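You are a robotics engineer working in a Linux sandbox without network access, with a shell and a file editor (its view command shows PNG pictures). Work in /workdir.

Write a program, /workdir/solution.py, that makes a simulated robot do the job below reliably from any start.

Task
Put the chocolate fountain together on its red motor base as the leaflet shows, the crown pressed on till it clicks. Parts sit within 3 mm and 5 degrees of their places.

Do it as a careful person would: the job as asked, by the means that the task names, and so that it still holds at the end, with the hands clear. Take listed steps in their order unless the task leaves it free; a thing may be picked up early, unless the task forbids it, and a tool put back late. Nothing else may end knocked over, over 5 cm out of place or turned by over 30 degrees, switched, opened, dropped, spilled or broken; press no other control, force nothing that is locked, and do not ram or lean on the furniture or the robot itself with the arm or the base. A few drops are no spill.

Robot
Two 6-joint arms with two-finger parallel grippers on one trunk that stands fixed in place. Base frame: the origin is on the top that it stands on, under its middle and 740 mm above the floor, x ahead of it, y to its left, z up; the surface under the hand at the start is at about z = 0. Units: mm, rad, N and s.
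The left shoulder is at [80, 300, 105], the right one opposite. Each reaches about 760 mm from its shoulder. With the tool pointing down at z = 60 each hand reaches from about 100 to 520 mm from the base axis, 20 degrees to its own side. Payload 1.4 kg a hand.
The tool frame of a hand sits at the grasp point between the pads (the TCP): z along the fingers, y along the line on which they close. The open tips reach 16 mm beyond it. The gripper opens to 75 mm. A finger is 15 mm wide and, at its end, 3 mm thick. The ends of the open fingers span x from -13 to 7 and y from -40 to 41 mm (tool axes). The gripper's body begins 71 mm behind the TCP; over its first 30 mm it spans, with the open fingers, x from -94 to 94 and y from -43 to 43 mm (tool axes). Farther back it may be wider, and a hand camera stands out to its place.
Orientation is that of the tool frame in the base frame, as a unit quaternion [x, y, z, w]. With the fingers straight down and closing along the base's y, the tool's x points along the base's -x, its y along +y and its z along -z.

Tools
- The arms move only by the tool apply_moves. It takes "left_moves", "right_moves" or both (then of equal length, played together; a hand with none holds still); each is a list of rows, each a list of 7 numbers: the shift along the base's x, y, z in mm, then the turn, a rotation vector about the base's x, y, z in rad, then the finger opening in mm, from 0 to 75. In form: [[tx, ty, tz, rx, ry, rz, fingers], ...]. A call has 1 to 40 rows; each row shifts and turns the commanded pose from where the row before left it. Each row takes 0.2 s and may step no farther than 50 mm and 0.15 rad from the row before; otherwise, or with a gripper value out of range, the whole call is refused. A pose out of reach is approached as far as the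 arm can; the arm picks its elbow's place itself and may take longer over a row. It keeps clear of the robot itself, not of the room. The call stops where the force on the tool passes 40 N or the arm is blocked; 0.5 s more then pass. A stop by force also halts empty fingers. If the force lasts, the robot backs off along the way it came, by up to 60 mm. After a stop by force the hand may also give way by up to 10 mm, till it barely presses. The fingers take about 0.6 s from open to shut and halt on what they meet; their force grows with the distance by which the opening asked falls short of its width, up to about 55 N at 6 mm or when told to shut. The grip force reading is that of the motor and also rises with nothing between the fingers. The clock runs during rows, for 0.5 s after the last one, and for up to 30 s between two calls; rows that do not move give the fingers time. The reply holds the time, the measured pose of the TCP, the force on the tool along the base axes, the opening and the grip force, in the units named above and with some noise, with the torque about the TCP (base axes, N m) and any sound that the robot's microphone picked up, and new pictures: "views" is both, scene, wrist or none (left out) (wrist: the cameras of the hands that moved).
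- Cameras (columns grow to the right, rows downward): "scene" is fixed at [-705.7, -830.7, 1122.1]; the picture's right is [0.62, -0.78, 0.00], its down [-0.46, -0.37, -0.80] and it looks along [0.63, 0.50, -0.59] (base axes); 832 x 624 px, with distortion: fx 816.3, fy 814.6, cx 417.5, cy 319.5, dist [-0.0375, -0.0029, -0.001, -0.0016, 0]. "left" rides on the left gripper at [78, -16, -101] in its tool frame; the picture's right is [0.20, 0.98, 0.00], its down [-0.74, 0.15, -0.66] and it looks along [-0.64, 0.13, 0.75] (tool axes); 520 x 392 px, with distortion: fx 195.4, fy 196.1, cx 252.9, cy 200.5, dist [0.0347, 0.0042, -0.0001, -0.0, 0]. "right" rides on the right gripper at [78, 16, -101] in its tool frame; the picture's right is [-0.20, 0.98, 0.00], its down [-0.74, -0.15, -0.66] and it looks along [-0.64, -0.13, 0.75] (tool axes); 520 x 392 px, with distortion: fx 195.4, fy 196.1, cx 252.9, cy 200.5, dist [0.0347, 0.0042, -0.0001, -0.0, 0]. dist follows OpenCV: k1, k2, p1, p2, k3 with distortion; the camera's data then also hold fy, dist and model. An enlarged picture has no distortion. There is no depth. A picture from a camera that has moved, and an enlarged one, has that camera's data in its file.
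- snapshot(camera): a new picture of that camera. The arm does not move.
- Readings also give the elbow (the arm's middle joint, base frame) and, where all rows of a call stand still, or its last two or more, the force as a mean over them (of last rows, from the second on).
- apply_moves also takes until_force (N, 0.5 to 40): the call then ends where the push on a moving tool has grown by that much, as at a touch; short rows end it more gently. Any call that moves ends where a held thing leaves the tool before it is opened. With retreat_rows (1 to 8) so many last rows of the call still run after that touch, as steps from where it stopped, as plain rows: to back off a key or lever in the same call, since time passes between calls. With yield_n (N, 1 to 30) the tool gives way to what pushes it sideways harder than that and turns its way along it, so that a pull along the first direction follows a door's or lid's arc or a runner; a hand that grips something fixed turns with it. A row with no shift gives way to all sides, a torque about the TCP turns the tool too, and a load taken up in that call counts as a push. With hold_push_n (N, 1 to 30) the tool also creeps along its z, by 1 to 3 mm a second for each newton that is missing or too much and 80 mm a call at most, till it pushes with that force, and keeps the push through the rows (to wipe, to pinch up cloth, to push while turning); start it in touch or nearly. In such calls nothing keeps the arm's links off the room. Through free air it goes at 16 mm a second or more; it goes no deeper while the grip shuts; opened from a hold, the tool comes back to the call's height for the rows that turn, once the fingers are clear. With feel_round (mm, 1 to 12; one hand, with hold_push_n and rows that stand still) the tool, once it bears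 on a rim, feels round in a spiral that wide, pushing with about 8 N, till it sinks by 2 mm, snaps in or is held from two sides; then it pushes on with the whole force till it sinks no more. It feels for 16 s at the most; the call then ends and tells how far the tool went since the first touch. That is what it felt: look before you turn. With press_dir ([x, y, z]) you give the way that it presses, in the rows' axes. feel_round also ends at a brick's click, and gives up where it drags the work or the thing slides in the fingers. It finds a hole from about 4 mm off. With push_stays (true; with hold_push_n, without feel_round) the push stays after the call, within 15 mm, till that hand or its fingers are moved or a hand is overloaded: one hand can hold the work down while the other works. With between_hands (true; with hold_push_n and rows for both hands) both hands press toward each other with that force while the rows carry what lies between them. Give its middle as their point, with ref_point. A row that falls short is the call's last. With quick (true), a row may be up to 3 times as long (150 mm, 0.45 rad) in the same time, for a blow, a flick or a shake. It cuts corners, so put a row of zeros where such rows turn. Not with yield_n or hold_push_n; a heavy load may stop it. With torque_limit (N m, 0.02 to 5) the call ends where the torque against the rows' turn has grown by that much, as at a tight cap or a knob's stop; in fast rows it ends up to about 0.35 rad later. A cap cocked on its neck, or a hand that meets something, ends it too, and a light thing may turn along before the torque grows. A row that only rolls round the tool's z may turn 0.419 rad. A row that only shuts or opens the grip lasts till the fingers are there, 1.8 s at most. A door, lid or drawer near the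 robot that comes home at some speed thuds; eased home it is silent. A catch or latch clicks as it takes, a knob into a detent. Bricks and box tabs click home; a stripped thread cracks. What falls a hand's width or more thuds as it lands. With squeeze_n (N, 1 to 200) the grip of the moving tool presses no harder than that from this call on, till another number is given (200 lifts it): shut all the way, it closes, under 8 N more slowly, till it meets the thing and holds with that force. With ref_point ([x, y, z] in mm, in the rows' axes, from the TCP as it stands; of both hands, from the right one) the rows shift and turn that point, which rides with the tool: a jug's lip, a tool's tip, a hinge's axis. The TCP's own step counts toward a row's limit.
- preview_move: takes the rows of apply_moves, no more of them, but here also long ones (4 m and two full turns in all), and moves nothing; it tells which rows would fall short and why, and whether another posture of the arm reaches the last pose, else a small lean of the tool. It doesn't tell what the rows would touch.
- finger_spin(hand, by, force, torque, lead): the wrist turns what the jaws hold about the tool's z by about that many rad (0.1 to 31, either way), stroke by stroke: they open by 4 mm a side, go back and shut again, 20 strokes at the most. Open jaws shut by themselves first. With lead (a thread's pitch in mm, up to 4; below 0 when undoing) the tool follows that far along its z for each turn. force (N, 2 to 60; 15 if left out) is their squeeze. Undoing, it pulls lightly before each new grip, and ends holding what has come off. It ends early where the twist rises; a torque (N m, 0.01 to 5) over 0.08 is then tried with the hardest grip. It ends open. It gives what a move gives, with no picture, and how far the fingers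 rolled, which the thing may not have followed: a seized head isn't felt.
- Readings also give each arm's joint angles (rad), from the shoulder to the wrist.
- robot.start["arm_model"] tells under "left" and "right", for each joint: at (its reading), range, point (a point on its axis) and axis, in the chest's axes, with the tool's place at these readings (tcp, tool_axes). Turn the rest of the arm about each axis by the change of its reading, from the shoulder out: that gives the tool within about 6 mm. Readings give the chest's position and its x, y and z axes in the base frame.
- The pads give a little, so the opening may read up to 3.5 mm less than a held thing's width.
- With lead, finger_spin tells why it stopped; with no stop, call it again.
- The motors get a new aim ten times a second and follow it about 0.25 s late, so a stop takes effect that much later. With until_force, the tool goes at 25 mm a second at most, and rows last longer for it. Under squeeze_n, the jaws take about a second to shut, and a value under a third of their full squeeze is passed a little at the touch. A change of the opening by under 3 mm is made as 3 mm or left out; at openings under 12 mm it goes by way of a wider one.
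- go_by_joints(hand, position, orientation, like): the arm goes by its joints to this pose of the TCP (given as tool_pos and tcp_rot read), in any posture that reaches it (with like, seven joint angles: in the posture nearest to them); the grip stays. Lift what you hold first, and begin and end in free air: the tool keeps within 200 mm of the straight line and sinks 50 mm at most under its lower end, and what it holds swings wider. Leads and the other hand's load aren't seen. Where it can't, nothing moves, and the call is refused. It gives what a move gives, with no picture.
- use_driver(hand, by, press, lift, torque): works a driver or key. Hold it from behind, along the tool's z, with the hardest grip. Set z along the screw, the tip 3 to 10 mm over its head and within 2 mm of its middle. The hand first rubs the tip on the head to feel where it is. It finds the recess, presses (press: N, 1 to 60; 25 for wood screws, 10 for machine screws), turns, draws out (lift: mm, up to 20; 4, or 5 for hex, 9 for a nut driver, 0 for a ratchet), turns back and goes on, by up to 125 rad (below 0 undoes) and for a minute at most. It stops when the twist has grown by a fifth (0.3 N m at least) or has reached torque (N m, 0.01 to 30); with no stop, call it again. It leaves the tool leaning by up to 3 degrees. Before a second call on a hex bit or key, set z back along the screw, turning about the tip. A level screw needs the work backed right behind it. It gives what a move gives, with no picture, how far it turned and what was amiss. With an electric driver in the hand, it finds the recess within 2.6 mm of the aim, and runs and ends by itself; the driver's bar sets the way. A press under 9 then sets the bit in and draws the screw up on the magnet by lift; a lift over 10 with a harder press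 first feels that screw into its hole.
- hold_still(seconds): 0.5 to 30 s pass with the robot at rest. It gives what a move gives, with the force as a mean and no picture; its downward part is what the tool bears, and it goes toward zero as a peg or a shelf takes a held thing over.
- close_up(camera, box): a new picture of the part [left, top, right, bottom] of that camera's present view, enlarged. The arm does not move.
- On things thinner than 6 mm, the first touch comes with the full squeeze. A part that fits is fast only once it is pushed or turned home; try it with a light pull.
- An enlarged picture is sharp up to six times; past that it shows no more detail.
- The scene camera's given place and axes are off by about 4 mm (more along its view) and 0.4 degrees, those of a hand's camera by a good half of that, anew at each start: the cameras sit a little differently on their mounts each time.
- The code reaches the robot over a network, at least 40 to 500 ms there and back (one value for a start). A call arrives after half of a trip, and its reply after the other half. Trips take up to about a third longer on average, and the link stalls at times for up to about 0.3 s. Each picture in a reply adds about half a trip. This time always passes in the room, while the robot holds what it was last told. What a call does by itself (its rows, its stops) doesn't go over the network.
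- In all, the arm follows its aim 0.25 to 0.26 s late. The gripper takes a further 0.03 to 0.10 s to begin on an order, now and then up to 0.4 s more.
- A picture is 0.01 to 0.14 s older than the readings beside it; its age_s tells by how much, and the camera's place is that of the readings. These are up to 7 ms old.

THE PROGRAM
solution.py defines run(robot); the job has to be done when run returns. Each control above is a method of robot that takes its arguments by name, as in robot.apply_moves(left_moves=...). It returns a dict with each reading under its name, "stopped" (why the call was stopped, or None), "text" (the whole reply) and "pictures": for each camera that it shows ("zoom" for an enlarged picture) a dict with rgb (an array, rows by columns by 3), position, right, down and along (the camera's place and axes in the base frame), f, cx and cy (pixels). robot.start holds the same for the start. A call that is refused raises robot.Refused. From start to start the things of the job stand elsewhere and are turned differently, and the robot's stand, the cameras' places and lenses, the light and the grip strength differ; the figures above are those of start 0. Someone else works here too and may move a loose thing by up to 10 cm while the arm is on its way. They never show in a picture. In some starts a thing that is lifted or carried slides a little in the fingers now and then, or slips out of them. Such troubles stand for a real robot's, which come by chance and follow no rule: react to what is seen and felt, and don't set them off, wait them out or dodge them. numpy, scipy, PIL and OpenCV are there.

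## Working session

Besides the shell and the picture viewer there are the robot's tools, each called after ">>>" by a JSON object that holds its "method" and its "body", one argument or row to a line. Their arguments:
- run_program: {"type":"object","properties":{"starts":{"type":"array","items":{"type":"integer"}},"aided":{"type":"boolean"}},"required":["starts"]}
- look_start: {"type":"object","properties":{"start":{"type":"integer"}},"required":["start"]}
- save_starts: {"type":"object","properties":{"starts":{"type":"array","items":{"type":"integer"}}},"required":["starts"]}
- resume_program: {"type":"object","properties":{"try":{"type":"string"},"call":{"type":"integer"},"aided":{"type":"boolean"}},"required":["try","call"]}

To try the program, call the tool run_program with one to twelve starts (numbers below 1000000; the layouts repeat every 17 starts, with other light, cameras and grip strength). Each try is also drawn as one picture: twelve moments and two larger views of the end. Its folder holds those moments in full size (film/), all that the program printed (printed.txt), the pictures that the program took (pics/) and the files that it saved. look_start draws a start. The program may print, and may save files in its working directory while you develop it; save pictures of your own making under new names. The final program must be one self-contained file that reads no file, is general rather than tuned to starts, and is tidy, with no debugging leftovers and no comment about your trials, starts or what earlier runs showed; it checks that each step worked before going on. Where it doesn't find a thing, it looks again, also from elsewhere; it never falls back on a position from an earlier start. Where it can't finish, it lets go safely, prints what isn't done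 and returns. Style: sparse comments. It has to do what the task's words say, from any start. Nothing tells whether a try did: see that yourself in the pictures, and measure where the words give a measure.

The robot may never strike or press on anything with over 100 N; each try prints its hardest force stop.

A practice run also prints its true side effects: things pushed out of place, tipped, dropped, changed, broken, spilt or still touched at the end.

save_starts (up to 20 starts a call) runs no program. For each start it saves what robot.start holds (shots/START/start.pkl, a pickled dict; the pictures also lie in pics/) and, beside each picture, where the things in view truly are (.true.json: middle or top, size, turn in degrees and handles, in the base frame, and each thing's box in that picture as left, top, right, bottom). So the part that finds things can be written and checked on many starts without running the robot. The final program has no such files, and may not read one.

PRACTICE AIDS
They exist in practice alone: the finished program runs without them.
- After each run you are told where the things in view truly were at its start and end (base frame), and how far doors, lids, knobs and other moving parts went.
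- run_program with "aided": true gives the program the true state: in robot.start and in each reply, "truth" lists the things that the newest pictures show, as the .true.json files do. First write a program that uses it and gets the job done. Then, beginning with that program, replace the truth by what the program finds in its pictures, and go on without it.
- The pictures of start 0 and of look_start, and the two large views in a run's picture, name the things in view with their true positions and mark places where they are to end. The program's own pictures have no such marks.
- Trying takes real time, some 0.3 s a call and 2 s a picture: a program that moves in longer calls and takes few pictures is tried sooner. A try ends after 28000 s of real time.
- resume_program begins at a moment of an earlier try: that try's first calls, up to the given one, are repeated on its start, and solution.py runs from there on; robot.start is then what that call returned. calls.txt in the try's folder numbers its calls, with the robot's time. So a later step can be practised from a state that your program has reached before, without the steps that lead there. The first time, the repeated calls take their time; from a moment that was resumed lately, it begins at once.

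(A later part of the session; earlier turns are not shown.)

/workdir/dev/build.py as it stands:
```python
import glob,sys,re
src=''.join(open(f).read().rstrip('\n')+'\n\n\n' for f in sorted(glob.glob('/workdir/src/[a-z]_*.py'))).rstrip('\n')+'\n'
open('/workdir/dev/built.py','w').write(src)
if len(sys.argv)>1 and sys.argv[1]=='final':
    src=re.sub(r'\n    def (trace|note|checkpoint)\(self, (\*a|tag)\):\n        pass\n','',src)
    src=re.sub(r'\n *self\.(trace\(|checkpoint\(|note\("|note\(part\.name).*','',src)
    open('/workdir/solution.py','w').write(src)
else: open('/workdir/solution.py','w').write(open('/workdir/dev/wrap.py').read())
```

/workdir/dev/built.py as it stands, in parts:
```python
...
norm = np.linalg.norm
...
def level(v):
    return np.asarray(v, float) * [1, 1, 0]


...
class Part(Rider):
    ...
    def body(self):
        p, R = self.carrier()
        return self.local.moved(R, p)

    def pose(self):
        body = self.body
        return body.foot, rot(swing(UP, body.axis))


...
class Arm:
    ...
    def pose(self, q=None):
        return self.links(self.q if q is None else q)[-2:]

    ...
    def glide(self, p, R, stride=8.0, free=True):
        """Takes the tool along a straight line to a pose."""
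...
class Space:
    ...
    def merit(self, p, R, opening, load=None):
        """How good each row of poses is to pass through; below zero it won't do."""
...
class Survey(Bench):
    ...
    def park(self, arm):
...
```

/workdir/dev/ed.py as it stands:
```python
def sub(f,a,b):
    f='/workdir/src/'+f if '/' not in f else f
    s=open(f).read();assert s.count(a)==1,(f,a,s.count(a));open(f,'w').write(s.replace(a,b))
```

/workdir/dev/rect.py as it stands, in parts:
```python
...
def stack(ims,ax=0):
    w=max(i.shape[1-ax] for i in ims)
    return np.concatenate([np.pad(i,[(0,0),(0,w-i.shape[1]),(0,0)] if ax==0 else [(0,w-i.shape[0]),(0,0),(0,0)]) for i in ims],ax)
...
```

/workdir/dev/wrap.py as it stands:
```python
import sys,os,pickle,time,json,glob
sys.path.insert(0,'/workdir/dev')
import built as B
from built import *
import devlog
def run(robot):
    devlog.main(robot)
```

```bash
cd /workdir/dev && python - <<'EOF'
from ed import sub
sub('k_handle','''        merit = np.minimum(gap, 20).sum(1) + 500 * np.minimum(room.min(1) - 0.04, 0)
        if room[merit.argmax()].min() > 0:
            arm.glide(line[merit.argmax(), -1], R, free=False)
''','''        merit = np.minimum(gap, 20).sum(1) + 500 * np.minimum(room.min(1) - 0.04, 0)
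        for i in np.argsort(20 * np.maximum(np.abs(q[:, 1] - arm.q).max(1), 0.4) - merit):
            with contextlib.suppress(OutOfReach):
                return arm.glide(line[i, -1], R, free=False)
''')
sub('l_job','''        for arm in sorted(self.arms, key=lambda arm: norm(level(arm.pose()[0] - self.stack[0].guess.foot))
                          if self.stack[0].guess else 0):
            if not arm.load:
                self.park(arm)
''','''        """Parks the empty hands, as a rule first the one that is nearer the fountain."""
        foot = self.stack[0].body.foot if self.stack[0].guess else 0
        for arm in sorted(self.arms, key=lambda arm: norm(level(arm.pose()[0] - foot)), reverse=self.setbacks % 3 == 2):
            if not arm.load:
                self.park(arm)
''')
EOF
cat ed.py; cd ..; cat > dev/cfg.json <<'EOF'
{"wrap":["install","take","put_on","set_down","recover","search","find"],"attempts":15}
EOF
cp dev/cfg.json dev/cfg_std.json; python dev/build.py
```

```text
def sub(f,a,b):
    f='/workdir/src/'+f if '/' not in f else f
    s=open(f).read();assert s.count(a)==1,(f,a,s.count(a));open(f,'w').write(s.replace(a,b))
Traceback (most recent call last):
  File "<stdin>", line 2, in <module>
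  File "/workdir/dev/ed.py", line 3, in sub
    s=open(f).read();assert s.count(a)==1,(f,a,s.count(a));open(f,'w').write(s.replace(a,b))
      ~~~~^^^
FileNotFoundError: [Errno 2] No such file or directory: '/workdir/src/k_handle'
```

```bash
cd /workdir/dev && python - <<'EOF'
from ed import sub
sub('k_handle.py','''        merit = np.minimum(gap, 20).sum(1) + 500 * np.minimum(room.min(1) - 0.04, 0)
        if room[merit.argmax()].min() > 0:
            arm.glide(line[merit.argmax(), -1], R, free=False)
''','''        merit = np.minimum(gap, 20).sum(1) + 500 * np.minimum(room.min(1) - 0.04, 0)
        merit -= 20 * np.maximum(np.abs(q[:, 1] - arm.q).max(1), 0.4)
        for i in np.argsort(-merit):
            with contextlib.suppress(OutOfReach):
                return arm.glide(line[i, -1], R, free=False)
''')
sub('l_job.py','''        for arm in sorted(self.arms, key=lambda arm: norm(level(arm.pose()[0] - self.stack[0].guess.foot))
                          if self.stack[0].guess else 0):
            if not arm.load:
                self.park(arm)
''','''        """Parks the empty hands, as a rule first the one that is nearer the fountain."""
        foot = self.stack[0].body.foot if self.stack[0].guess else 0
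        for arm in sorted(self.arms, key=lambda arm: norm(level(arm.pose()[0] - foot)), reverse=self.setbacks % 3 == 2):
            if not arm.load:
                self.park(arm)
''')
EOF
cd ..; python dev/build.py; cat dev/sm.py
```

```text
import sys,glob,re
for d in sorted(glob.glob('/workdir/runs/%s*'%sys.argv[1])):
    out=[];n=0;last=None;fal=0
    for l in open(d+'/log.txt'):
        l=l.strip();w=l.split()
        if l.startswith('pic'): fal+=' False ' in l;continue
        if len(w)>1 and w[1].startswith('call') and w[2]=='h': n+=1;continue
        if l.startswith('take'): out.append('%s:%s%s@%s'%(w[2][:3],w[1][0],w[3],w[5]))
        elif l.startswith('set_down'): out.append('>')
        elif l.startswith('NOTE TROUBLE') or l.startswith('STOP') or l.startswith('OPENING') or l.startswith('SOUND') or 'Error' in l: out.append('['+l.replace('NOTE TROUBLE ','')[:70]+']')
        elif l.startswith('NOTE'): out.append('(%d%s)'%(n,' F%d'%fal if fal>2 else ''));n=fal=0
        elif l.startswith('find') or l.startswith('search'): out.append(w[0]);
        elif l.startswith('FOUND'): out.append('%d'%l.count('['));fal=0
    print(d.split('/')[-1],' '.join(out))
```

>>> {"method": "run_program", "body": {
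  "starts": [72,55,76,77,78,79,80,81,82,83,84,67],
  "aided": true
}}

```text
start 72: the program ran to its end; ended at 994 s after 593 calls; force stops 0; side effects: none; picture: runs/051_start72/film.png
truly, at the start (base frame, mm): fountain motor base middle [275.0, 188.0, 51.0], turned 153.0 degrees; fountain basin middle [326.0, 415.0, 19.0], turned -5.0 degrees; fountain tower middle [434.0, 88.0, 77.0], turned -167.0 degrees; large fountain tier middle [239.0, -90.0, 17.0], turned -128.0 degrees; medium fountain tier middle [281.0, -264.0, 17.0], turned -144.0 degrees; small fountain tier middle [510.0, -248.0, 17.0], turned -8.0 degrees; fountain auger middle [457.0, 321.0, 11.0], turned 0.0 degrees; fountain crown middle [396.0, -87.0, 10.0], turned 130.0 degrees; black filter foam middle [425.0, -385.0, 45.0], turned -90.0 degrees; filter grid middle [285.0, -366.0, 50.0], turned -90.0 degrees; filter grid middle [285.0, -411.0, 50.0], turned -90.0 degrees; drip stand middle [285.0, -415.0, 13.0], turned -90.0 degrees; blue filter foam middle [425.0, -475.0, 45.0], turned -90.0 degrees; filter impeller middle [285.0, -459.0, 27.0], turned -90.0 degrees; chocolate fountain leaflet middle [596.0, 136.0, 133.0], turned -94.0 degrees; carbon cartridge middle [425.0, -560.0, 45.0], turned -90.0 degrees
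truly, at the end (base frame, mm): fountain motor base middle [334.0, 128.0, 51.0], turned 154.0 degrees; fountain basin middle [335.0, 128.0, 85.0], turned -44.0 degrees; fountain tower middle [335.0, 128.0, 146.0], turned -177.0 degrees; large fountain tier middle [336.0, 129.0, 130.0], turned -98.0 degrees; medium fountain tier middle [336.0, 129.0, 162.0], turned -104.0 degrees; small fountain tier middle [335.0, 128.0, 192.0], turned 42.0 degrees; fountain auger middle [334.0, 128.0, 168.0], turned -16.0 degrees; fountain crown middle [335.0, 128.0, 224.0], turned 139.0 degrees; filter grid middle [285.0, -411.0, 50.0], turned -90.0 degrees; filter grid middle [285.0, -366.0, 50.0], turned -90.0 degrees; filter impeller middle [285.0, -459.0, 27.0], turned -90.0 degrees; drip stand middle [285.0, -415.0, 13.0], turned -90.0 degrees; blue filter foam middle [425.0, -475.0, 45.0], turned -90.0 degrees; black filter foam middle [425.0, -385.0, 45.0], turned -90.0 degrees; carbon cartridge middle [425.0, -560.0, 45.0], turned -90.0 degrees; filter case middle [285.0, -640.0, 60.0], turned -90.0 degrees
DONE

start 55: the program ran to its end; ended at 777 s after 653 calls; force stops 0; side effects: none; picture: runs/051_start55/film.png
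truly, at the start (base frame, mm): fountain motor base middle [275.0, 188.0, 51.0], turned 153.0 degrees; fountain basin middle [326.0, 415.0, 19.0], turned -5.0 degrees; fountain tower middle [434.0, 88.0, 77.0], turned -167.0 degrees; large fountain tier middle [239.0, -90.0, 17.0], turned -128.0 degrees; medium fountain tier middle [281.0, -264.0, 17.0], turned -144.0 degrees; small fountain tier middle [510.0, -248.0, 17.0], turned -8.0 degrees; fountain auger middle [457.0, 321.0, 11.0], turned 0.0 degrees; fountain crown middle [396.0, -87.0, 10.0], turned 130.0 degrees; black filter foam middle [425.0, -385.0, 45.0], turned -90.0 degrees; filter grid middle [285.0, -366.0, 50.0], turned -90.0 degrees; filter grid middle [285.0, -411.0, 50.0], turned -90.0 degrees; drip stand middle [285.0, -415.0, 13.0], turned -90.0 degrees; blue filter foam middle [425.0, -475.0, 45.0], turned -90.0 degrees; filter impeller middle [285.0, -459.0, 27.0], turned -90.0 degrees; chocolate fountain leaflet middle [596.0, 136.0, 133.0], turned -94.0 degrees; carbon cartridge middle [425.0, -560.0, 45.0], turned -90.0 degrees
truly, at the end (base frame, mm): fountain motor base middle [275.0, 188.0, 51.0], turned 153.0 degrees; fountain basin middle [275.0, 188.0, 85.0], turned -55.0 degrees; fountain tower middle [275.0, 188.0, 146.0], turned -149.0 degrees; large fountain tier middle [276.0, 187.0, 130.0], turned -85.0 degrees; medium fountain tier middle [275.0, 189.0, 162.0], turned -103.0 degrees; small fountain tier middle [275.0, 189.0, 192.0], turned 30.0 degrees; fountain auger middle [275.0, 187.0, 168.0], turned -42.0 degrees; fountain crown middle [275.0, 188.0, 224.0], turned 156.0 degrees; filter grid middle [285.0, -411.0, 50.0], turned -90.0 degrees; filter grid middle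 [285.0, -366.0, 50.0], turned -90.0 degrees; filter impeller middle [285.0, -459.0, 27.0], turned -90.0 degrees; drip stand middle [285.0, -415.0, 13.0], turned -90.0 degrees; blue filter foam middle [425.0, -475.0, 45.0], turned -90.0 degrees; black filter foam middle [425.0, -385.0, 45.0], turned -90.0 degrees; carbon cartridge middle [425.0, -560.0, 45.0], turned -90.0 degrees; filter case middle [285.0, -640.0, 60.0], turned -90.0 degrees
DONE

start 76: the program ran to its end; ended at 1133 s after 658 calls; force stops 0; side effects: none; picture: runs/051_start76/film.png
truly, at the start (base frame, mm): fountain motor base middle [379.0, 229.0, 51.0], turned -86.0 degrees; fountain basin middle [278.0, 442.0, 19.0], turned -151.0 degrees; fountain tower middle [206.0, 162.0, 77.0], turned 111.0 degrees; large fountain tier middle [181.0, 22.0, 17.0], turned -34.0 degrees; medium fountain tier middle [129.0, -151.0, 17.0], turned 90.0 degrees; small fountain tier middle [359.0, -43.0, 17.0], turned -21.0 degrees; fountain auger middle [448.0, 413.0, 11.0], turned -6.0 degrees; fountain crown middle [390.0, -187.0, 10.0], turned 118.0 degrees; black filter foam middle [425.0, -285.0, 45.0], turned -90.0 degrees; blue filter foam middle [425.0, -375.0, 45.0], turned -90.0 degrees; filter grid middle [285.0, -311.0, 50.0], turned -90.0 degrees; filter grid middle [285.0, -266.0, 50.0], turned -90.0 degrees; filter impeller middle [285.0, -359.0, 27.0], turned -90.0 degrees; drip stand middle [285.0, -315.0, 13.0], turned -90.0 degrees; carbon cartridge middle [425.0, -460.0, 45.0], turned -90.0 degrees; chocolate fountain leaflet middle [632.0, 166.0, 133.0], turned -89.0 degrees
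truly, at the end (base frame, mm): fountain motor base middle [379.0, 229.0, 51.0], turned -86.0 degrees; fountain basin middle [378.0, 229.0, 85.0], turned 150.0 degrees; fountain tower middle [379.0, 228.0, 146.0], turned 121.0 degrees; large fountain tier middle [380.0, 228.0, 130.0], turned 7.0 degrees; medium fountain tier middle [380.0, 228.0, 162.0], turned 144.0 degrees; small fountain tier middle [378.0, 228.0, 192.0], turned 20.0 degrees; fountain auger middle [378.0, 230.0, 168.0], turned -1.0 degrees; fountain crown middle [379.0, 228.0, 224.0], turned 167.0 degrees; filter impeller middle [285.0, -359.0, 27.0], turned -90.0 degrees; filter grid middle [285.0, -311.0, 50.0], turned -90.0 degrees; filter case middle [285.0, -540.0, 60.0], turned -90.0 degrees; carbon cartridge middle [425.0, -460.0, 45.0], turned -90.0 degrees; filter grid middle [285.0, -266.0, 50.0], turned -90.0 degrees; blue filter foam middle [425.0, -375.0, 45.0], turned -90.0 degrees; drip stand middle [285.0, -315.0, 13.0], turned -90.0 degrees; black filter foam middle [425.0, -285.0, 45.0], turned -90.0 degrees
DONE

start 77: the program ran to its end; ended at 982 s after 590 calls; force stops 0; side effects: none; picture: runs/051_start77/film.png
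truly, at the start (base frame, mm): fountain motor base middle [289.0, 127.0, 51.0], turned 166.0 degrees; fountain basin middle [249.0, 360.0, 19.0], turned 79.0 degrees; fountain tower middle [121.0, 86.0, 77.0], turned 8.0 degrees; large fountain tier middle [140.0, -55.0, 17.0], turned 100.0 degrees; medium fountain tier middle [198.0, -225.0, 17.0], turned 111.0 degrees; small fountain tier middle [348.0, -170.0, 17.0], turned -166.0 degrees; fountain auger middle [413.0, 319.0, 11.0], turned -4.0 degrees; fountain crown middle [372.0, -308.0, 10.0], turned -169.0 degrees; black filter foam middle [375.0, -385.0, 45.0], turned -90.0 degrees; filter grid middle [235.0, -366.0, 50.0], turned -90.0 degrees; blue filter foam middle [375.0, -475.0, 45.0], turned -90.0 degrees; filter grid middle [235.0, -411.0, 50.0], turned -90.0 degrees; drip stand middle [235.0, -415.0, 13.0], turned -90.0 degrees; chocolate fountain leaflet middle [567.0, 121.0, 133.0], turned -92.0 degrees; filter impeller middle [235.0, -459.0, 27.0], turned -90.0 degrees; carbon cartridge middle [375.0, -560.0, 45.0], turned -90.0 degrees
truly, at the end (base frame, mm): fountain motor base middle [290.0, 127.0, 51.0], turned 166.0 degrees; fountain basin middle [290.0, 128.0, 85.0], turned 0.0 degrees; fountain tower middle [291.0, 128.0, 146.0], turned -14.0 degrees; large fountain tier middle [292.0, 127.0, 130.0], turned 162.0 degrees; medium fountain tier middle [291.0, 127.0, 162.0], turned 155.0 degrees; small fountain tier middle [291.0, 128.0, 192.0], turned -134.0 degrees; fountain auger middle [290.0, 127.0, 168.0], turned -26.0 degrees; fountain crown middle [291.0, 128.0, 224.0], turned -49.0 degrees; filter grid middle [235.0, -411.0, 50.0], turned -90.0 degrees; filter grid middle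 [235.0, -366.0, 50.0], turned -90.0 degrees; filter impeller middle [235.0, -459.0, 27.0], turned -90.0 degrees; blue filter foam middle [375.0, -475.0, 45.0], turned -90.0 degrees; black filter foam middle [375.0, -385.0, 45.0], turned -90.0 degrees; drip stand middle [235.0, -415.0, 13.0], turned -90.0 degrees; carbon cartridge middle [375.0, -560.0, 45.0], turned -90.0 degrees; filter case middle [235.0, -640.0, 60.0], turned -90.0 degrees
DONE

start 78: the program ran to its end; ended at 893 s after 662 calls; force stops 0; side effects: none; picture: runs/051_start78/film.png
truly, at the start (base frame, mm): fountain motor base middle [209.0, 227.0, 51.0], turned -77.0 degrees; fountain basin middle [243.0, 477.0, 19.0], turned -93.0 degrees; fountain tower middle [175.0, -124.0, 77.0], turned -3.0 degrees; large fountain tier middle [428.0, 160.0, 17.0], turned 7.0 degrees; medium fountain tier middle [292.0, -92.0, 17.0], turned 94.0 degrees; small fountain tier middle [478.0, -29.0, 17.0], turned 109.0 degrees; fountain auger middle [392.0, 364.0, 11.0], turned -2.0 degrees; fountain crown middle [438.0, -179.0, 10.0], turned 62.0 degrees; black filter foam middle [425.0, -285.0, 45.0], turned -90.0 degrees; blue filter foam middle [425.0, -375.0, 45.0], turned -90.0 degrees; filter grid middle [285.0, -311.0, 50.0], turned -90.0 degrees; filter grid middle [285.0, -266.0, 50.0], turned -90.0 degrees; filter impeller middle [285.0, -359.0, 27.0], turned -90.0 degrees; drip stand middle [285.0, -315.0, 13.0], turned -90.0 degrees; carbon cartridge middle [425.0, -460.0, 45.0], turned -90.0 degrees; chocolate fountain leaflet middle [636.0, 291.0, 133.0], turned -89.0 degrees
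truly, at the end (base frame, mm): fountain motor base middle [209.0, 227.0, 51.0], turned -77.0 degrees; fountain basin middle [209.0, 228.0, 85.0], turned -143.0 degrees; fountain tower middle [210.0, 229.0, 146.0], turned 66.0 degrees; large fountain tier middle [209.0, 228.0, 130.0], turned 23.0 degrees; medium fountain tier middle [210.0, 228.0, 162.0], turned 134.0 degrees; small fountain tier middle [210.0, 229.0, 192.0], turned 120.0 degrees; fountain auger middle [209.0, 228.0, 168.0], turned 101.0 degrees; fountain crown middle [210.0, 229.0, 224.0], turned 101.0 degrees; filter impeller middle [285.0, -359.0, 27.0], turned -90.0 degrees; filter grid middle [285.0, -311.0, 50.0], turned -90.0 degrees; filter case middle [285.0, -540.0, 60.0], turned -90.0 degrees; carbon cartridge middle [425.0, -460.0, 45.0], turned -90.0 degrees; filter grid middle [285.0, -266.0, 50.0], turned -90.0 degrees; blue filter foam middle [425.0, -375.0, 45.0], turned -90.0 degrees; drip stand middle [285.0, -315.0, 13.0], turned -90.0 degrees; black filter foam middle [425.0, -285.0, 45.0], turned -90.0 degrees
DONE

start 79: the program ran to its end; ended at 954 s after 630 calls; force stops 0; side effects: none; picture: runs/051_start79/film.png
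truly, at the start (base frame, mm): fountain motor base middle [229.0, 237.0, 51.0], turned -37.0 degrees; fountain basin middle [157.0, 478.0, 19.0], turned -122.0 degrees; fountain tower middle [417.0, 96.0, 77.0], turned -101.0 degrees; large fountain tier middle [249.0, 49.0, 17.0], turned -93.0 degrees; medium fountain tier middle [436.0, -14.0, 17.0], turned 64.0 degrees; small fountain tier middle [561.0, -205.0, 17.0], turned 123.0 degrees; fountain auger middle [374.0, 497.0, 11.0], turned 20.0 degrees; fountain crown middle [407.0, 190.0, 10.0], turned -117.0 degrees; black filter foam middle [425.0, -285.0, 45.0], turned -90.0 degrees; blue filter foam middle [425.0, -375.0, 45.0], turned -90.0 degrees; filter grid middle [285.0, -311.0, 50.0], turned -90.0 degrees; filter grid middle [285.0, -266.0, 50.0], turned -90.0 degrees; filter impeller middle [285.0, -359.0, 27.0], turned -90.0 degrees; drip stand middle [285.0, -315.0, 13.0], turned -90.0 degrees; carbon cartridge middle [425.0, -460.0, 45.0], turned -90.0 degrees; chocolate fountain leaflet middle [633.0, 234.0, 133.0], turned -89.0 degrees
truly, at the end (base frame, mm): fountain motor base middle [229.0, 237.0, 51.0], turned -37.0 degrees; fountain basin middle [229.0, 236.0, 85.0], turned 148.0 degrees; fountain tower middle [229.0, 236.0, 146.0], turned -80.0 degrees; large fountain tier middle [229.0, 236.0, 130.0], turned -77.0 degrees; medium fountain tier middle [228.0, 237.0, 162.0], turned 85.0 degrees; small fountain tier middle [229.0, 236.0, 192.0], turned 163.0 degrees; fountain auger middle [228.0, 236.0, 168.0], turned 88.0 degrees; fountain crown middle [229.0, 236.0, 224.0], turned 173.0 degrees; filter grid middle [285.0, -311.0, 50.0], turned -90.0 degrees; filter case middle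 [285.0, -540.0, 60.0], turned -90.0 degrees; carbon cartridge middle [425.0, -460.0, 45.0], turned -90.0 degrees; filter grid middle [285.0, -266.0, 50.0], turned -90.0 degrees; blue filter foam middle [425.0, -375.0, 45.0], turned -90.0 degrees; drip stand middle [285.0, -315.0, 13.0], turned -90.0 degrees; black filter foam middle [425.0, -285.0, 45.0], turned -90.0 degrees; filter lid middle [425.0, -655.0, 28.0], turned -90.0 degrees
DONE

start 80: the program ran to its end; ended at 779 s after 521 calls; force stops 0; side effects: none; picture: runs/051_start80/film.png
truly, at the start (base frame, mm): fountain motor base middle [320.0, 123.0, 51.0], turned 3.0 degrees; fountain basin middle [215.0, 364.0, 19.0], turned -97.0 degrees; fountain tower middle [393.0, -181.0, 77.0], turned 27.0 degrees; large fountain tier middle [157.0, 29.0, 17.0], turned -83.0 degrees; medium fountain tier middle [92.0, -132.0, 17.0], turned -128.0 degrees; small fountain tier middle [327.0, -91.0, 17.0], turned 86.0 degrees; fountain auger middle [459.0, 350.0, 11.0], turned -25.0 degrees; fountain crown middle [430.0, -42.0, 10.0], turned 27.0 degrees; black filter foam middle [425.0, -385.0, 45.0], turned -90.0 degrees; filter grid middle [285.0, -366.0, 50.0], turned -90.0 degrees; filter grid middle [285.0, -411.0, 50.0], turned -90.0 degrees; drip stand middle [285.0, -415.0, 13.0], turned -90.0 degrees; blue filter foam middle [425.0, -475.0, 45.0], turned -90.0 degrees; filter impeller middle [285.0, -459.0, 27.0], turned -90.0 degrees; chocolate fountain leaflet middle [635.0, 175.0, 133.0], turned -87.0 degrees; carbon cartridge middle [425.0, -560.0, 45.0], turned -90.0 degrees
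truly, at the end (base frame, mm): fountain motor base middle [320.0, 123.0, 51.0], turned 3.0 degrees; fountain basin middle [320.0, 123.0, 85.0], turned 162.0 degrees; fountain tower middle [320.0, 124.0, 146.0], turned 68.0 degrees; large fountain tier middle [320.0, 124.0, 130.0], turned -67.0 degrees; medium fountain tier middle [320.0, 123.0, 162.0], turned -69.0 degrees; small fountain tier middle [320.0, 124.0, 192.0], turned 84.0 degrees; fountain auger middle [320.0, 123.0, 168.0], turned -14.0 degrees; fountain crown middle [320.0, 124.0, 224.0], turned -14.0 degrees; filter grid middle [285.0, -411.0, 50.0], turned -90.0 degrees; filter grid middle [285.0, -366.0, 50.0], turned -90.0 degrees; filter impeller middle [285.0, -459.0, 27.0], turned -90.0 degrees; drip stand middle [285.0, -415.0, 13.0], turned -90.0 degrees; blue filter foam middle [425.0, -475.0, 45.0], turned -90.0 degrees; black filter foam middle [425.0, -385.0, 45.0], turned -90.0 degrees; carbon cartridge middle [425.0, -560.0, 45.0], turned -90.0 degrees; filter case middle [285.0, -640.0, 60.0], turned -90.0 degrees
DONE

start 81: the program ran to its end; ended at 1111 s after 585 calls; force stops 0; side effects: none; picture: runs/051_start81/film.png
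truly, at the start (base frame, mm): fountain motor base middle [327.0, -187.0, 51.0], turned -89.0 degrees; fountain basin middle [221.0, 128.0, 19.0], turned 169.0 degrees; fountain tower middle [202.0, -37.0, 77.0], turned 54.0 degrees; large fountain tier middle [60.0, -134.0, 17.0], turned -8.0 degrees; medium fountain tier middle [219.0, -345.0, 17.0], turned -177.0 degrees; small fountain tier middle [398.0, -359.0, 17.0], turned -19.0 degrees; fountain auger middle [393.0, 111.0, 11.0], turned -4.0 degrees; fountain crown middle [291.0, -469.0, 10.0], turned -148.0 degrees; black filter foam middle [325.0, -535.0, 45.0], turned -90.0 degrees; chocolate fountain leaflet middle [533.0, -55.0, 133.0], turned -90.0 degrees; filter grid middle [185.0, -516.0, 50.0], turned -90.0 degrees; blue filter foam middle [325.0, -625.0, 45.0], turned -90.0 degrees; filter grid middle [185.0, -561.0, 50.0], turned -90.0 degrees; drip stand middle [185.0, -565.0, 13.0], turned -90.0 degrees; filter impeller middle [185.0, -609.0, 27.0], turned -90.0 degrees; carbon cartridge middle [325.0, -710.0, 45.0], turned -90.0 degrees
truly, at the end (base frame, mm): fountain motor base middle [327.0, -187.0, 51.0], turned -89.0 degrees; fountain basin middle [326.0, -188.0, 85.0], turned 157.0 degrees; fountain tower middle [326.0, -188.0, 146.0], turned 13.0 degrees; large fountain tier middle [326.0, -188.0, 130.0], turned -8.0 degrees; medium fountain tier middle [326.0, -188.0, 162.0], turned -108.0 degrees; small fountain tier middle [326.0, -188.0, 192.0], turned 0.0 degrees; fountain auger middle [326.0, -188.0, 168.0], turned -51.0 degrees; fountain crown middle [326.0, -188.0, 224.0], turned -59.0 degrees; filter grid middle [185.0, -516.0, 50.0], turned -90.0 degrees; black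 filter foam middle [325.0, -535.0, 45.0], turned -90.0 degrees; filter grid middle [185.0, -561.0, 50.0], turned -90.0 degrees; blue filter foam middle [325.0, -625.0, 45.0], turned -90.0 degrees; drip stand middle [185.0, -565.0, 13.0], turned -90.0 degrees; filter impeller middle [185.0, -609.0, 27.0], turned -90.0 degrees; carbon cartridge middle [325.0, -710.0, 45.0], turned -90.0 degrees
DONE

start 82: the program ran to its end; ended at 804 s after 533 calls; force stops 0; side effects: none; picture: runs/051_start82/film.png
truly, at the start (base frame, mm): fountain motor base middle [239.0, 235.0, 51.0], turned -157.0 degrees; fountain basin middle [196.0, 520.0, 19.0], turned -5.0 degrees; fountain tower middle [455.0, 302.0, 77.0], turned -162.0 degrees; large fountain tier middle [182.0, 18.0, 17.0], turned -27.0 degrees; medium fountain tier middle [431.0, 54.0, 17.0], turned -161.0 degrees; small fountain tier middle [384.0, -72.0, 17.0], turned -80.0 degrees; fountain auger middle [360.0, 516.0, 11.0], turned 3.0 degrees; fountain crown middle [502.0, -72.0, 10.0], turned -101.0 degrees; black filter foam middle [425.0, -285.0, 45.0], turned -90.0 degrees; blue filter foam middle [425.0, -375.0, 45.0], turned -90.0 degrees; filter grid middle [285.0, -311.0, 50.0], turned -90.0 degrees; filter grid middle [285.0, -266.0, 50.0], turned -90.0 degrees; filter impeller middle [285.0, -359.0, 27.0], turned -90.0 degrees; drip stand middle [285.0, -315.0, 13.0], turned -90.0 degrees; carbon cartridge middle [425.0, -460.0, 45.0], turned -90.0 degrees; chocolate fountain leaflet middle [625.0, 193.0, 133.0], turned -90.0 degrees
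truly, at the end (base frame, mm): fountain motor base middle [239.0, 235.0, 51.0], turned -157.0 degrees; fountain basin middle [239.0, 235.0, 85.0], turned -65.0 degrees; fountain tower middle [238.0, 235.0, 146.0], turned -132.0 degrees; large fountain tier middle [239.0, 235.0, 130.0], turned 23.0 degrees; medium fountain tier middle [238.0, 235.0, 162.0], turned -160.0 degrees; small fountain tier middle [238.0, 234.0, 192.0], turned -51.0 degrees; fountain auger middle [239.0, 234.0, 168.0], turned 86.0 degrees; fountain crown middle [238.0, 235.0, 224.0], turned -81.0 degrees; filter case middle [285.0, -540.0, 60.0], turned -90.0 degrees; carbon cartridge middle [425.0, -460.0, 45.0], turned -90.0 degrees; blue filter foam middle [425.0, -375.0, 45.0], turned -90.0 degrees; black filter foam middle [425.0, -285.0, 45.0], turned -90.0 degrees; filter lid middle [425.0, -655.0, 28.0], turned -90.0 degrees; aquarium filter leaflet middle [631.0, -540.0, 133.0], turned -90.0 degrees
DONE

start 83: the program ran to its end; ended at 1308 s after 783 calls; force stops 0; side effects: none; picture: runs/051_start83/film.png
truly, at the start (base frame, mm): fountain motor base middle [328.0, 142.0, 51.0], turned -76.0 degrees; fountain basin middle [277.0, 362.0, 19.0], turned 103.0 degrees; fountain tower middle [442.0, 3.0, 77.0], turned -48.0 degrees; large fountain tier middle [154.0, -14.0, 17.0], turned 88.0 degrees; medium fountain tier middle [251.0, -170.0, 17.0], turned 167.0 degrees; small fountain tier middle [462.0, -131.0, 17.0], turned -113.0 degrees; fountain auger middle [482.0, 209.0, 11.0], turned -9.0 degrees; fountain crown middle [257.0, -276.0, 10.0], turned -83.0 degrees; black filter foam middle [425.0, -385.0, 45.0], turned -90.0 degrees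; filter grid middle [285.0, -366.0, 50.0], turned -90.0 degrees; filter grid middle [285.0, -411.0, 50.0], turned -90.0 degrees; drip stand middle [285.0, -415.0, 13.0], turned -90.0 degrees; blue filter foam middle [425.0, -475.0, 45.0], turned -90.0 degrees; filter impeller middle [285.0, -459.0, 27.0], turned -90.0 degrees; carbon cartridge middle [425.0, -560.0, 45.0], turned -90.0 degrees; chocolate fountain leaflet middle [631.0, 95.0, 133.0], turned -88.0 degrees
truly, at the end (base frame, mm): fountain motor base middle [328.0, 142.0, 51.0], turned -76.0 degrees; fountain basin middle [327.0, 141.0, 85.0], turned 33.0 degrees; large fountain tier middle [328.0, 142.0, 130.0], turned 173.0 degrees; medium fountain tier middle [328.0, 142.0, 162.0], turned -157.0 degrees; small fountain tier middle [329.0, 141.0, 192.0], turned -94.0 degrees; fountain auger middle [327.0, 142.0, 168.0], turned -12.0 degrees; fountain crown middle [328.0, 141.0, 224.0], turned -42.0 degrees; filter grid middle [285.0, -411.0, 50.0], turned -90.0 degrees; filter grid middle [285.0, -366.0, 50.0], turned -90.0 degrees; filter impeller middle [285.0, -459.0, 27.0], turned -90.0 degrees; drip stand middle [285.0, -415.0, 13.0], turned -90.0 degrees; blue filter foam middle [425.0, -475.0, 45.0], turned -90.0 degrees; black filter foam middle [425.0, -385.0, 45.0], turned -90.0 degrees; carbon cartridge middle [425.0, -560.0, 45.0], turned -90.0 degrees; filter case middle [285.0, -640.0, 60.0], turned -90.0 degrees; filter lid middle [425.0, -755.0, 28.0], turned -90.0 degrees
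DONE

start 84: the program ran to its end; ended at 842 s after 577 calls; force stops 0; side effects: none; picture: runs/051_start84/film.png
truly, at the start (base frame, mm): fountain motor base middle [231.0, -104.0, 51.0], turned 81.0 degrees; fountain basin middle [168.0, 133.0, 19.0], turned -74.0 degrees; fountain tower middle [370.0, -102.0, 77.0], turned -176.0 degrees; large fountain tier middle [196.0, -287.0, 17.0], turned -104.0 degrees; medium fountain tier middle [436.0, -472.0, 17.0], turned 149.0 degrees; small fountain tier middle [349.0, -258.0, 17.0], turned -59.0 degrees; fountain auger middle [362.0, 125.0, 11.0], turned 3.0 degrees; fountain crown middle [242.0, -422.0, 10.0], turned -1.0 degrees; chocolate fountain leaflet middle [580.0, -129.0, 133.0], turned -92.0 degrees; black filter foam middle [375.0, -635.0, 45.0], turned -90.0 degrees; filter grid middle [235.0, -616.0, 50.0], turned -90.0 degrees; filter grid middle [235.0, -661.0, 50.0], turned -90.0 degrees; drip stand middle [235.0, -665.0, 13.0], turned -90.0 degrees
truly, at the end (base frame, mm): fountain motor base middle [231.0, -104.0, 51.0], turned 81.0 degrees; fountain basin middle [231.0, -104.0, 85.0], turned -105.0 degrees; fountain tower middle [231.0, -104.0, 146.0], turned -117.0 degrees; large fountain tier middle [231.0, -104.0, 130.0], turned -5.0 degrees; medium fountain tier middle [232.0, -104.0, 162.0], turned -141.0 degrees; small fountain tier middle [231.0, -104.0, 192.0], turned -49.0 degrees; fountain auger middle [230.0, -104.0, 168.0], turned -63.0 degrees; fountain crown middle [231.0, -104.0, 224.0], turned 76.0 degrees; filter grid middle [235.0, -616.0, 50.0], turned -90.0 degrees; filter grid middle [235.0, -661.0, 50.0], turned -90.0 degrees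; black filter foam middle [375.0, -635.0, 45.0], turned -90.0 degrees; drip stand middle [235.0, -665.0, 13.0], turned -90.0 degrees; filter impeller middle [235.0, -709.0, 27.0], turned -90.0 degrees; blue filter foam middle [375.0, -725.0, 45.0], turned -90.0 degrees
DONE

start 67: the program ran to its end; ended at 807 s after 593 calls; force stops 0; side effects: none; picture: runs/051_start67/film.png
truly, at the start (base frame, mm): fountain motor base middle [231.0, -104.0, 51.0], turned 81.0 degrees; fountain basin middle [168.0, 133.0, 19.0], turned -74.0 degrees; fountain tower middle [370.0, -102.0, 77.0], turned -176.0 degrees; large fountain tier middle [196.0, -287.0, 17.0], turned -104.0 degrees; medium fountain tier middle [436.0, -472.0, 17.0], turned 149.0 degrees; small fountain tier middle [349.0, -258.0, 17.0], turned -59.0 degrees; fountain auger middle [362.0, 125.0, 11.0], turned 3.0 degrees; fountain crown middle [242.0, -422.0, 10.0], turned -1.0 degrees; chocolate fountain leaflet middle [580.0, -129.0, 133.0], turned -92.0 degrees; black filter foam middle [375.0, -635.0, 45.0], turned -90.0 degrees; filter grid middle [235.0, -616.0, 50.0], turned -90.0 degrees; filter grid middle [235.0, -661.0, 50.0], turned -90.0 degrees; drip stand middle [235.0, -665.0, 13.0], turned -90.0 degrees; blue filter foam middle [375.0, -725.0, 45.0], turned -90.0 degrees
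truly, at the end (base frame, mm): fountain motor base middle [231.0, -104.0, 51.0], turned 81.0 degrees; fountain basin middle [231.0, -105.0, 85.0], turned -104.0 degrees; fountain tower middle [231.0, -105.0, 146.0], turned -117.0 degrees; large fountain tier middle [231.0, -105.0, 130.0], turned -15.0 degrees; medium fountain tier middle [231.0, -106.0, 162.0], turned -136.0 degrees; small fountain tier middle [230.0, -105.0, 192.0], turned -50.0 degrees; fountain auger middle [230.0, -103.0, 168.0], turned -61.0 degrees; fountain crown middle [231.0, -105.0, 224.0], turned 118.0 degrees; filter grid middle [235.0, -616.0, 50.0], turned -90.0 degrees; filter grid middle [235.0, -661.0, 50.0], turned -90.0 degrees; black filter foam middle [375.0, -635.0, 45.0], turned -90.0 degrees; drip stand middle [235.0, -665.0, 13.0], turned -90.0 degrees; filter impeller middle [235.0, -709.0, 27.0], turned -90.0 degrees; blue filter foam middle [375.0, -725.0, 45.0], turned -90.0 degrees
DONE
```

```bash
cd /workdir; python dev/sm.py 051
```

```text
051_start55 find 8 bas:l30@22 (8) tow:r50@81 (40) lar:l48@256 (12) med:l48@326 [the medium is not where it should be call 330] search find med:l35@338 (8 F3) sma:r35@400 > sma:l42@429 (11) aug:l80@501 (11) cro:l42@580 [SOUND 642 snap] (15)
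051_start67 find 8 bas:r30@21 (5) tow:r42@67 (17) lar:r6@157 > lar:l48@187 (11) med:r42@252 (9) sma:r42@307 (8) aug:l90@362 (12) cro:r42@442 [SOUND 582 snap] (39)
051_start72 find 8 bas:l30@22 [the base is not where it should be call 44] (0 F4) > find bas:l20@71 (6 F3) tow:l28@122 > tow:l42@159 (19) lar:l48@248 (11) med:l48@314 (8) sma:r54@370 (7) aug:l90@423 > aug:l90@452 (11) cro:l42@525 [SOUND 582 snap] (14)
051_start76 find 8 bas:l30@21 (6) tow:l42@71 (14) lar:l48@146 (12) med:l42@210 [the medium is not where it should be call 215] search find med:l42@222 (10) sma:l42@276 (17) aug:l-90@362 > aug:l80@391 (37) cro:l42@534 [SOUND 648 snap] (29)
051_start77 find 8 bas:l30@21 (8) tow:r42@80 (9) lar:l48@139 (13) med:l42@215 (8) [the medium is not where it should be call 267] search (1) med:r54@277 [the medium is not where it should be call 286] search (1) sma:l42@295 (11) aug:l90@366 > aug:l90@396 (13) cro:r35@481 > cro:l42@506 [SOUND 579 snap] (17)
051_start78 find 8 bas:l20@21 (6) tow:l42@72 (8) lar:r54@129 (11) med:l42@195 (8) sma:l42@253 (11) aug:l-70@325 > aug:r90@355 [the auger would not go on its pin call 502] (44) (21) cro:l48@584 [SOUND 644 snap] (13) [the crown is not where it should be call 653] search (1)
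051_start79 find 8 bas:l20@22 (6) tow:r58@73 (21) lar:l44@182 [the large is not where it should be call 185] search find lar:l48@191 (13) med:l42@263 (9) sma:r35@326 > sma:l42@357 (6) aug:l90@405 > aug:r90@435 (21) cro:l42@531 [SOUND 619 snap] (23)
051_start80 find 8 bas:l20@21 (8) tow:r42@81 (7) lar:l48@132 (13) med:l42@201 (8) sma:l42@261 [STOP 276 stopped in row 11 (left hand): the held thing left the tool; ] [SOUND 276 thud] [OPENING 276 39.0 20.0] [the small slipped in the fingers call 276] search (1) find sma:l48@294 (7 F3) aug:l90@357 (12) cro:l42@435 [SOUND 510 snap] (19)
051_start81 find 8 bas:r30@21 [the basin is not where it should be call 24] search find bas:r20@28 (6) tow:r42@79 (10) lar:l20@138 > lar:r48@168 (13) med:r6@242 > med:r42@272 (9) sma:r42@327 (10) aug:l90@390 (24) cro:r48@497 [SOUND 575 snap] (20)
051_start82 find 8 bas:l20@22 (5) tow:l42@71 (8) lar:l44@127 (12) med:l42@196 (9) sma:l42@260 (13) aug:l-70@336 > aug:r90@364 (25) cro:l42@469 [SOUND 522 snap] (13)
051_start83 find 8 bas:l30@22 (9) tow:r50@82 (22) lar:l48@190 [the large is not where it should be call 195] search find lar:l48@198 (12) med:l42@264 (8) sma:l42@321 (6) aug:l-90@373 > aug:l80@410 (11) cro:l42@486 [the crown would not go on call 707] (57 F15) [SOUND 772 snap] (19 F4)
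051_start84 find 8 bas:r30@21 (7) tow:r42@82 (10) lar:r6@147 > lar:r48@176 (11) med:r42@242 (8) sma:r42@301 (11) aug:l90@360 (14) cro:r42@441 [STOP 454 stopped in row 18 (right hand): the held thing left the tool;] [SOUND 454 thud] [OPENING 454 39.1 14.2] [the crown slipped in the fingers call 454] search (1) find cro:r-62@468 (0) [the crown has turned over call 470] cro:r90@474 (0) > cro:r48@505 (0) [SOUND 566 snap] (15)
```

```bash
cd /workdir && cat dev/lg.py; awk '/install medium/,/install small/' runs/051_start77/log.txt | tail -62 | cut -c1-190
```

```text
import sys,glob,re
d=sorted(glob.glob('/workdir/runs/%s*'%sys.argv[1]))[0]
for l in open(d+'/log.txt'):
    l=l.rstrip()
    if l.startswith('      pic'):
        if ('True' in l or 'None' in l) and '-p' not in sys.argv: continue
    if re.match(r' *[~^]|  File|    [a-z]|Traceback|SAVED|install|watch|let_go|put_on',l): continue
    l=re.sub(r' F \[.*grip \S+','',l) if '-f' not in sys.argv else l
    print(re.sub(r' +',' ',l)[:170])
  medium call247 h 137.8 err [-1.1 -0.4] lean 0.2 -> 135.5 F [ 0.4 -0.1  0.1] lag [  2.1  -4.9   0.6 -15.6  -4.6  -1.3] grip 44.1 [207.0, 241.0] 0
  medium call248 h 129.3 err [-2.3 -1. ] lean 0.2 -> -135.5 F [ 0.9 -0.6  0.3] lag [  5.4  -8.1   8.1 -23.3  -8.    0.3] grip 44.1 [198.0, 232.0] 0
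      pic158 call249 right tower True 0.67 n148 s1 [-0.1  0.1  0. ]
      pic158 call249 right medium True 0.67 n384 s1 [ 0.4  0.3 -0.3]
      pic159 call250 left tower True 0.67 n127 s5 [ 0.5 -0.8 -0.9]
      pic159 call250 left medium True 0.76 n497 s2 [-0.4  0.3  0.2]
      pic160 call251 scene tower True 0.62 n300 s6 [-3.2 -2.8  3.3]
      pic160 call251 scene medium True 0.81 n299 s1 [-0.5 -0.2  0.6]
      pic161 call252 right tower True 0.67 n152 s1 [0.  0.2 0. ]
      pic161 call252 right medium True 0.69 n391 s0 [-0.1  0.   0.1]
      pic162 call253 left tower True 0.66 n124 s2 [ 0.6 -0.3 -0.4]
      pic162 call253 left medium True 0.75 n501 s1 [-0.3  0.1  0.1]
      pic163 call254 scene tower True 0.62 n301 s5 [-3.  -2.7  3.2]
      pic163 call254 scene medium True 0.83 n301 s0 [-0.4 -0.4  0.4]
  medium call254 h 128.9 err [-2.2 -0.5] lean 0.2 -> 105.2 F [ 0.9 -0.6  0.3] lag [  4.8  -6.5   4.4 -19.7  -6.9  -0.7] grip 44.1 [198.0, 232.0] 0
      pic164 call256 right tower True 0.64 n132 s2 [ 0.1  0.6 -0.5]
      pic164 call256 right medium True 0.69 n387 s1 [-0.2 -0.  -0.3]
      pic165 call257 left tower True 0.76 n178 s4 [ 0.2  0.  -0.8]
      pic165 call257 left medium True 0.71 n397 s1 [-0.3  0.1  0.4]
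      pic166 call258 scene tower None 0.00 n0 s0 [0. 0. 0.]
      pic166 call258 scene medium True 0.79 n391 s2 [-1.5 -1.   1.2]
  medium call258 h 107.7 err [-1.3 -0.1] lean 0.3 -> 105.2 F [ 1.6 -0.9  1. ] lag [  1.7  -3.3   0.4 -15.2  -7.1  -0.2] grip 44.1 [177.0, 211.0] 0
  medium call259 h 104.9 err [ 2.  -0.5] lean 1.8 -> -105.2 F [0.7 0.7 2.1] lag [ 4.7  1.9 10.2 -2.2 -9.2 -1. ] grip 44.1 [172.0, 210.0] 2
  medium call259 h 104.9 err [ 2.  -0.5] lean 1.8 -> 0.0 F [0.7 0.7 2.1] lag [ 4.7  1.9 10.2 -2.2 -9.2 -1. ] grip 44.1 [172.0, 210.0] 2
      pic167 call262 right tower True 0.54 n358 s2 [ 0.   0.6 -0.4]
      pic168 call263 left base* True 0.63 n698 s1 [-0.7 -0.3 -0.7]
      pic168 call263 left tower True 0.53 n268 s1 [ 0.4  0.  -0. ]
      pic169 call264 scene tower True 0.47 n396 s4 [-1.2 -1.1  1.1]
NOTE medium [-0.15, -0.15, 0.7] call 267
      pic170 call267 right medium True 0.24 n402 s6 [ 2.1 -0.1 -0.4] | 0.68 n399 s16 [ 0.7  0.2 -6. ]
      pic171 call267 left medium True 0.78 n401 s3 [-0.3  0.   0.7]
      pic172 call267 scene medium True 0.86 n628 s4 [-1.2 -0.8  1.5]
  medium call267 h 99.6 err [0.3 0. ] lean 10.9 -> -1.0 [157.0, 214.0] 11
NOTE TROUBLE the medium is not where it should be call 267
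recover  call 267 t870
search medium call 271 t882
      pic173 call273 right base* True 0.55 n858 s2 [-1.5  1.5  0.5] | 0.55 n858 s1 [-1.5  1.5  0.5] | 0.55 n858 s1 [-1.5  1.5  0.5]
      pic173 call273 right tower True 0.57 n272 s2 [-0.2  0.7  0.3]
      pic174 call274 scene tower None 0.39 n82 s2 [ 0.3 -0.1 -0.1]
NOTE medium [-0.1, -0.1, 0.31] call 276
      pic175 call276 right medium True 0.32 n348 s8 [ 4.4  0.1 -2.6] | 0.75 n429 s16 [ 0.5  0.  -5. ]
      pic176 call276 scene medium True 0.83 n492 s7 [-1.2 -1.4  0.9]
  medium call276 h 100.1 err [-0.  -0.1] lean 11.3 -> -1.0 [157.0, 214.0] 11
take right medium 54 call 277 t910
      pic177 call279 right medium True 0.71 n725 s0 [ 0.4 -0.6 -0.6]
      pic178 call281 right medium True 0.63 n748 s3 [ 2.1 -1.3 -0.1]
      pic179 call283 right medium True 0.65 n731 s0 [ 0.  -0.1 -0.3]
      pic180 call285 right medium True 0.69 n577 s1 [-0.3  0.2 -0.1]
NOTE TROUBLE the medium is not where it should be call 286
recover  call 286 t935
search medium call 289 t947
      pic181 call291 right base* True 0.58 n944 s3 [-0.3 -0.1  0.1] | 0.58 n944 s2 [-0.3 -0.1  0.1] | 0.58 n944 s2 [-0.3 -0.1  0.1]
      pic181 call291 right tower True 0.55 n252 s4 [-0.6 -0.7  0.1]
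      pic182 call292 scene tower None 0.00 n0 s0 [0. 0. 0.]
NOTE medium [0.86, -0.05, -0.05] call 294
      pic183 call294 right medium True 0.76 n365 s1 [ 0.6 -0.3  0.7]
      pic184 call294 scene medium True 0.89 n236 s22 [ 0.3 -2.3  0.5] | 0.90 n237 s1 [ 0.5 -2.2  0.3]
  medium call294 h 76.2 err [ 1.4 -2.1] lean 0.1 -> -1.0 [145.0, 178.0] 0
      pic183 call294 right medium True 0.75 n364 s2 [ 0.5 -0.3  0.5]
      pic184 call294 scene medium True 0.90 n237 s25 [ 0.5 -2.2  0.6]
SAVED small call 295
install small call 295 t970
```

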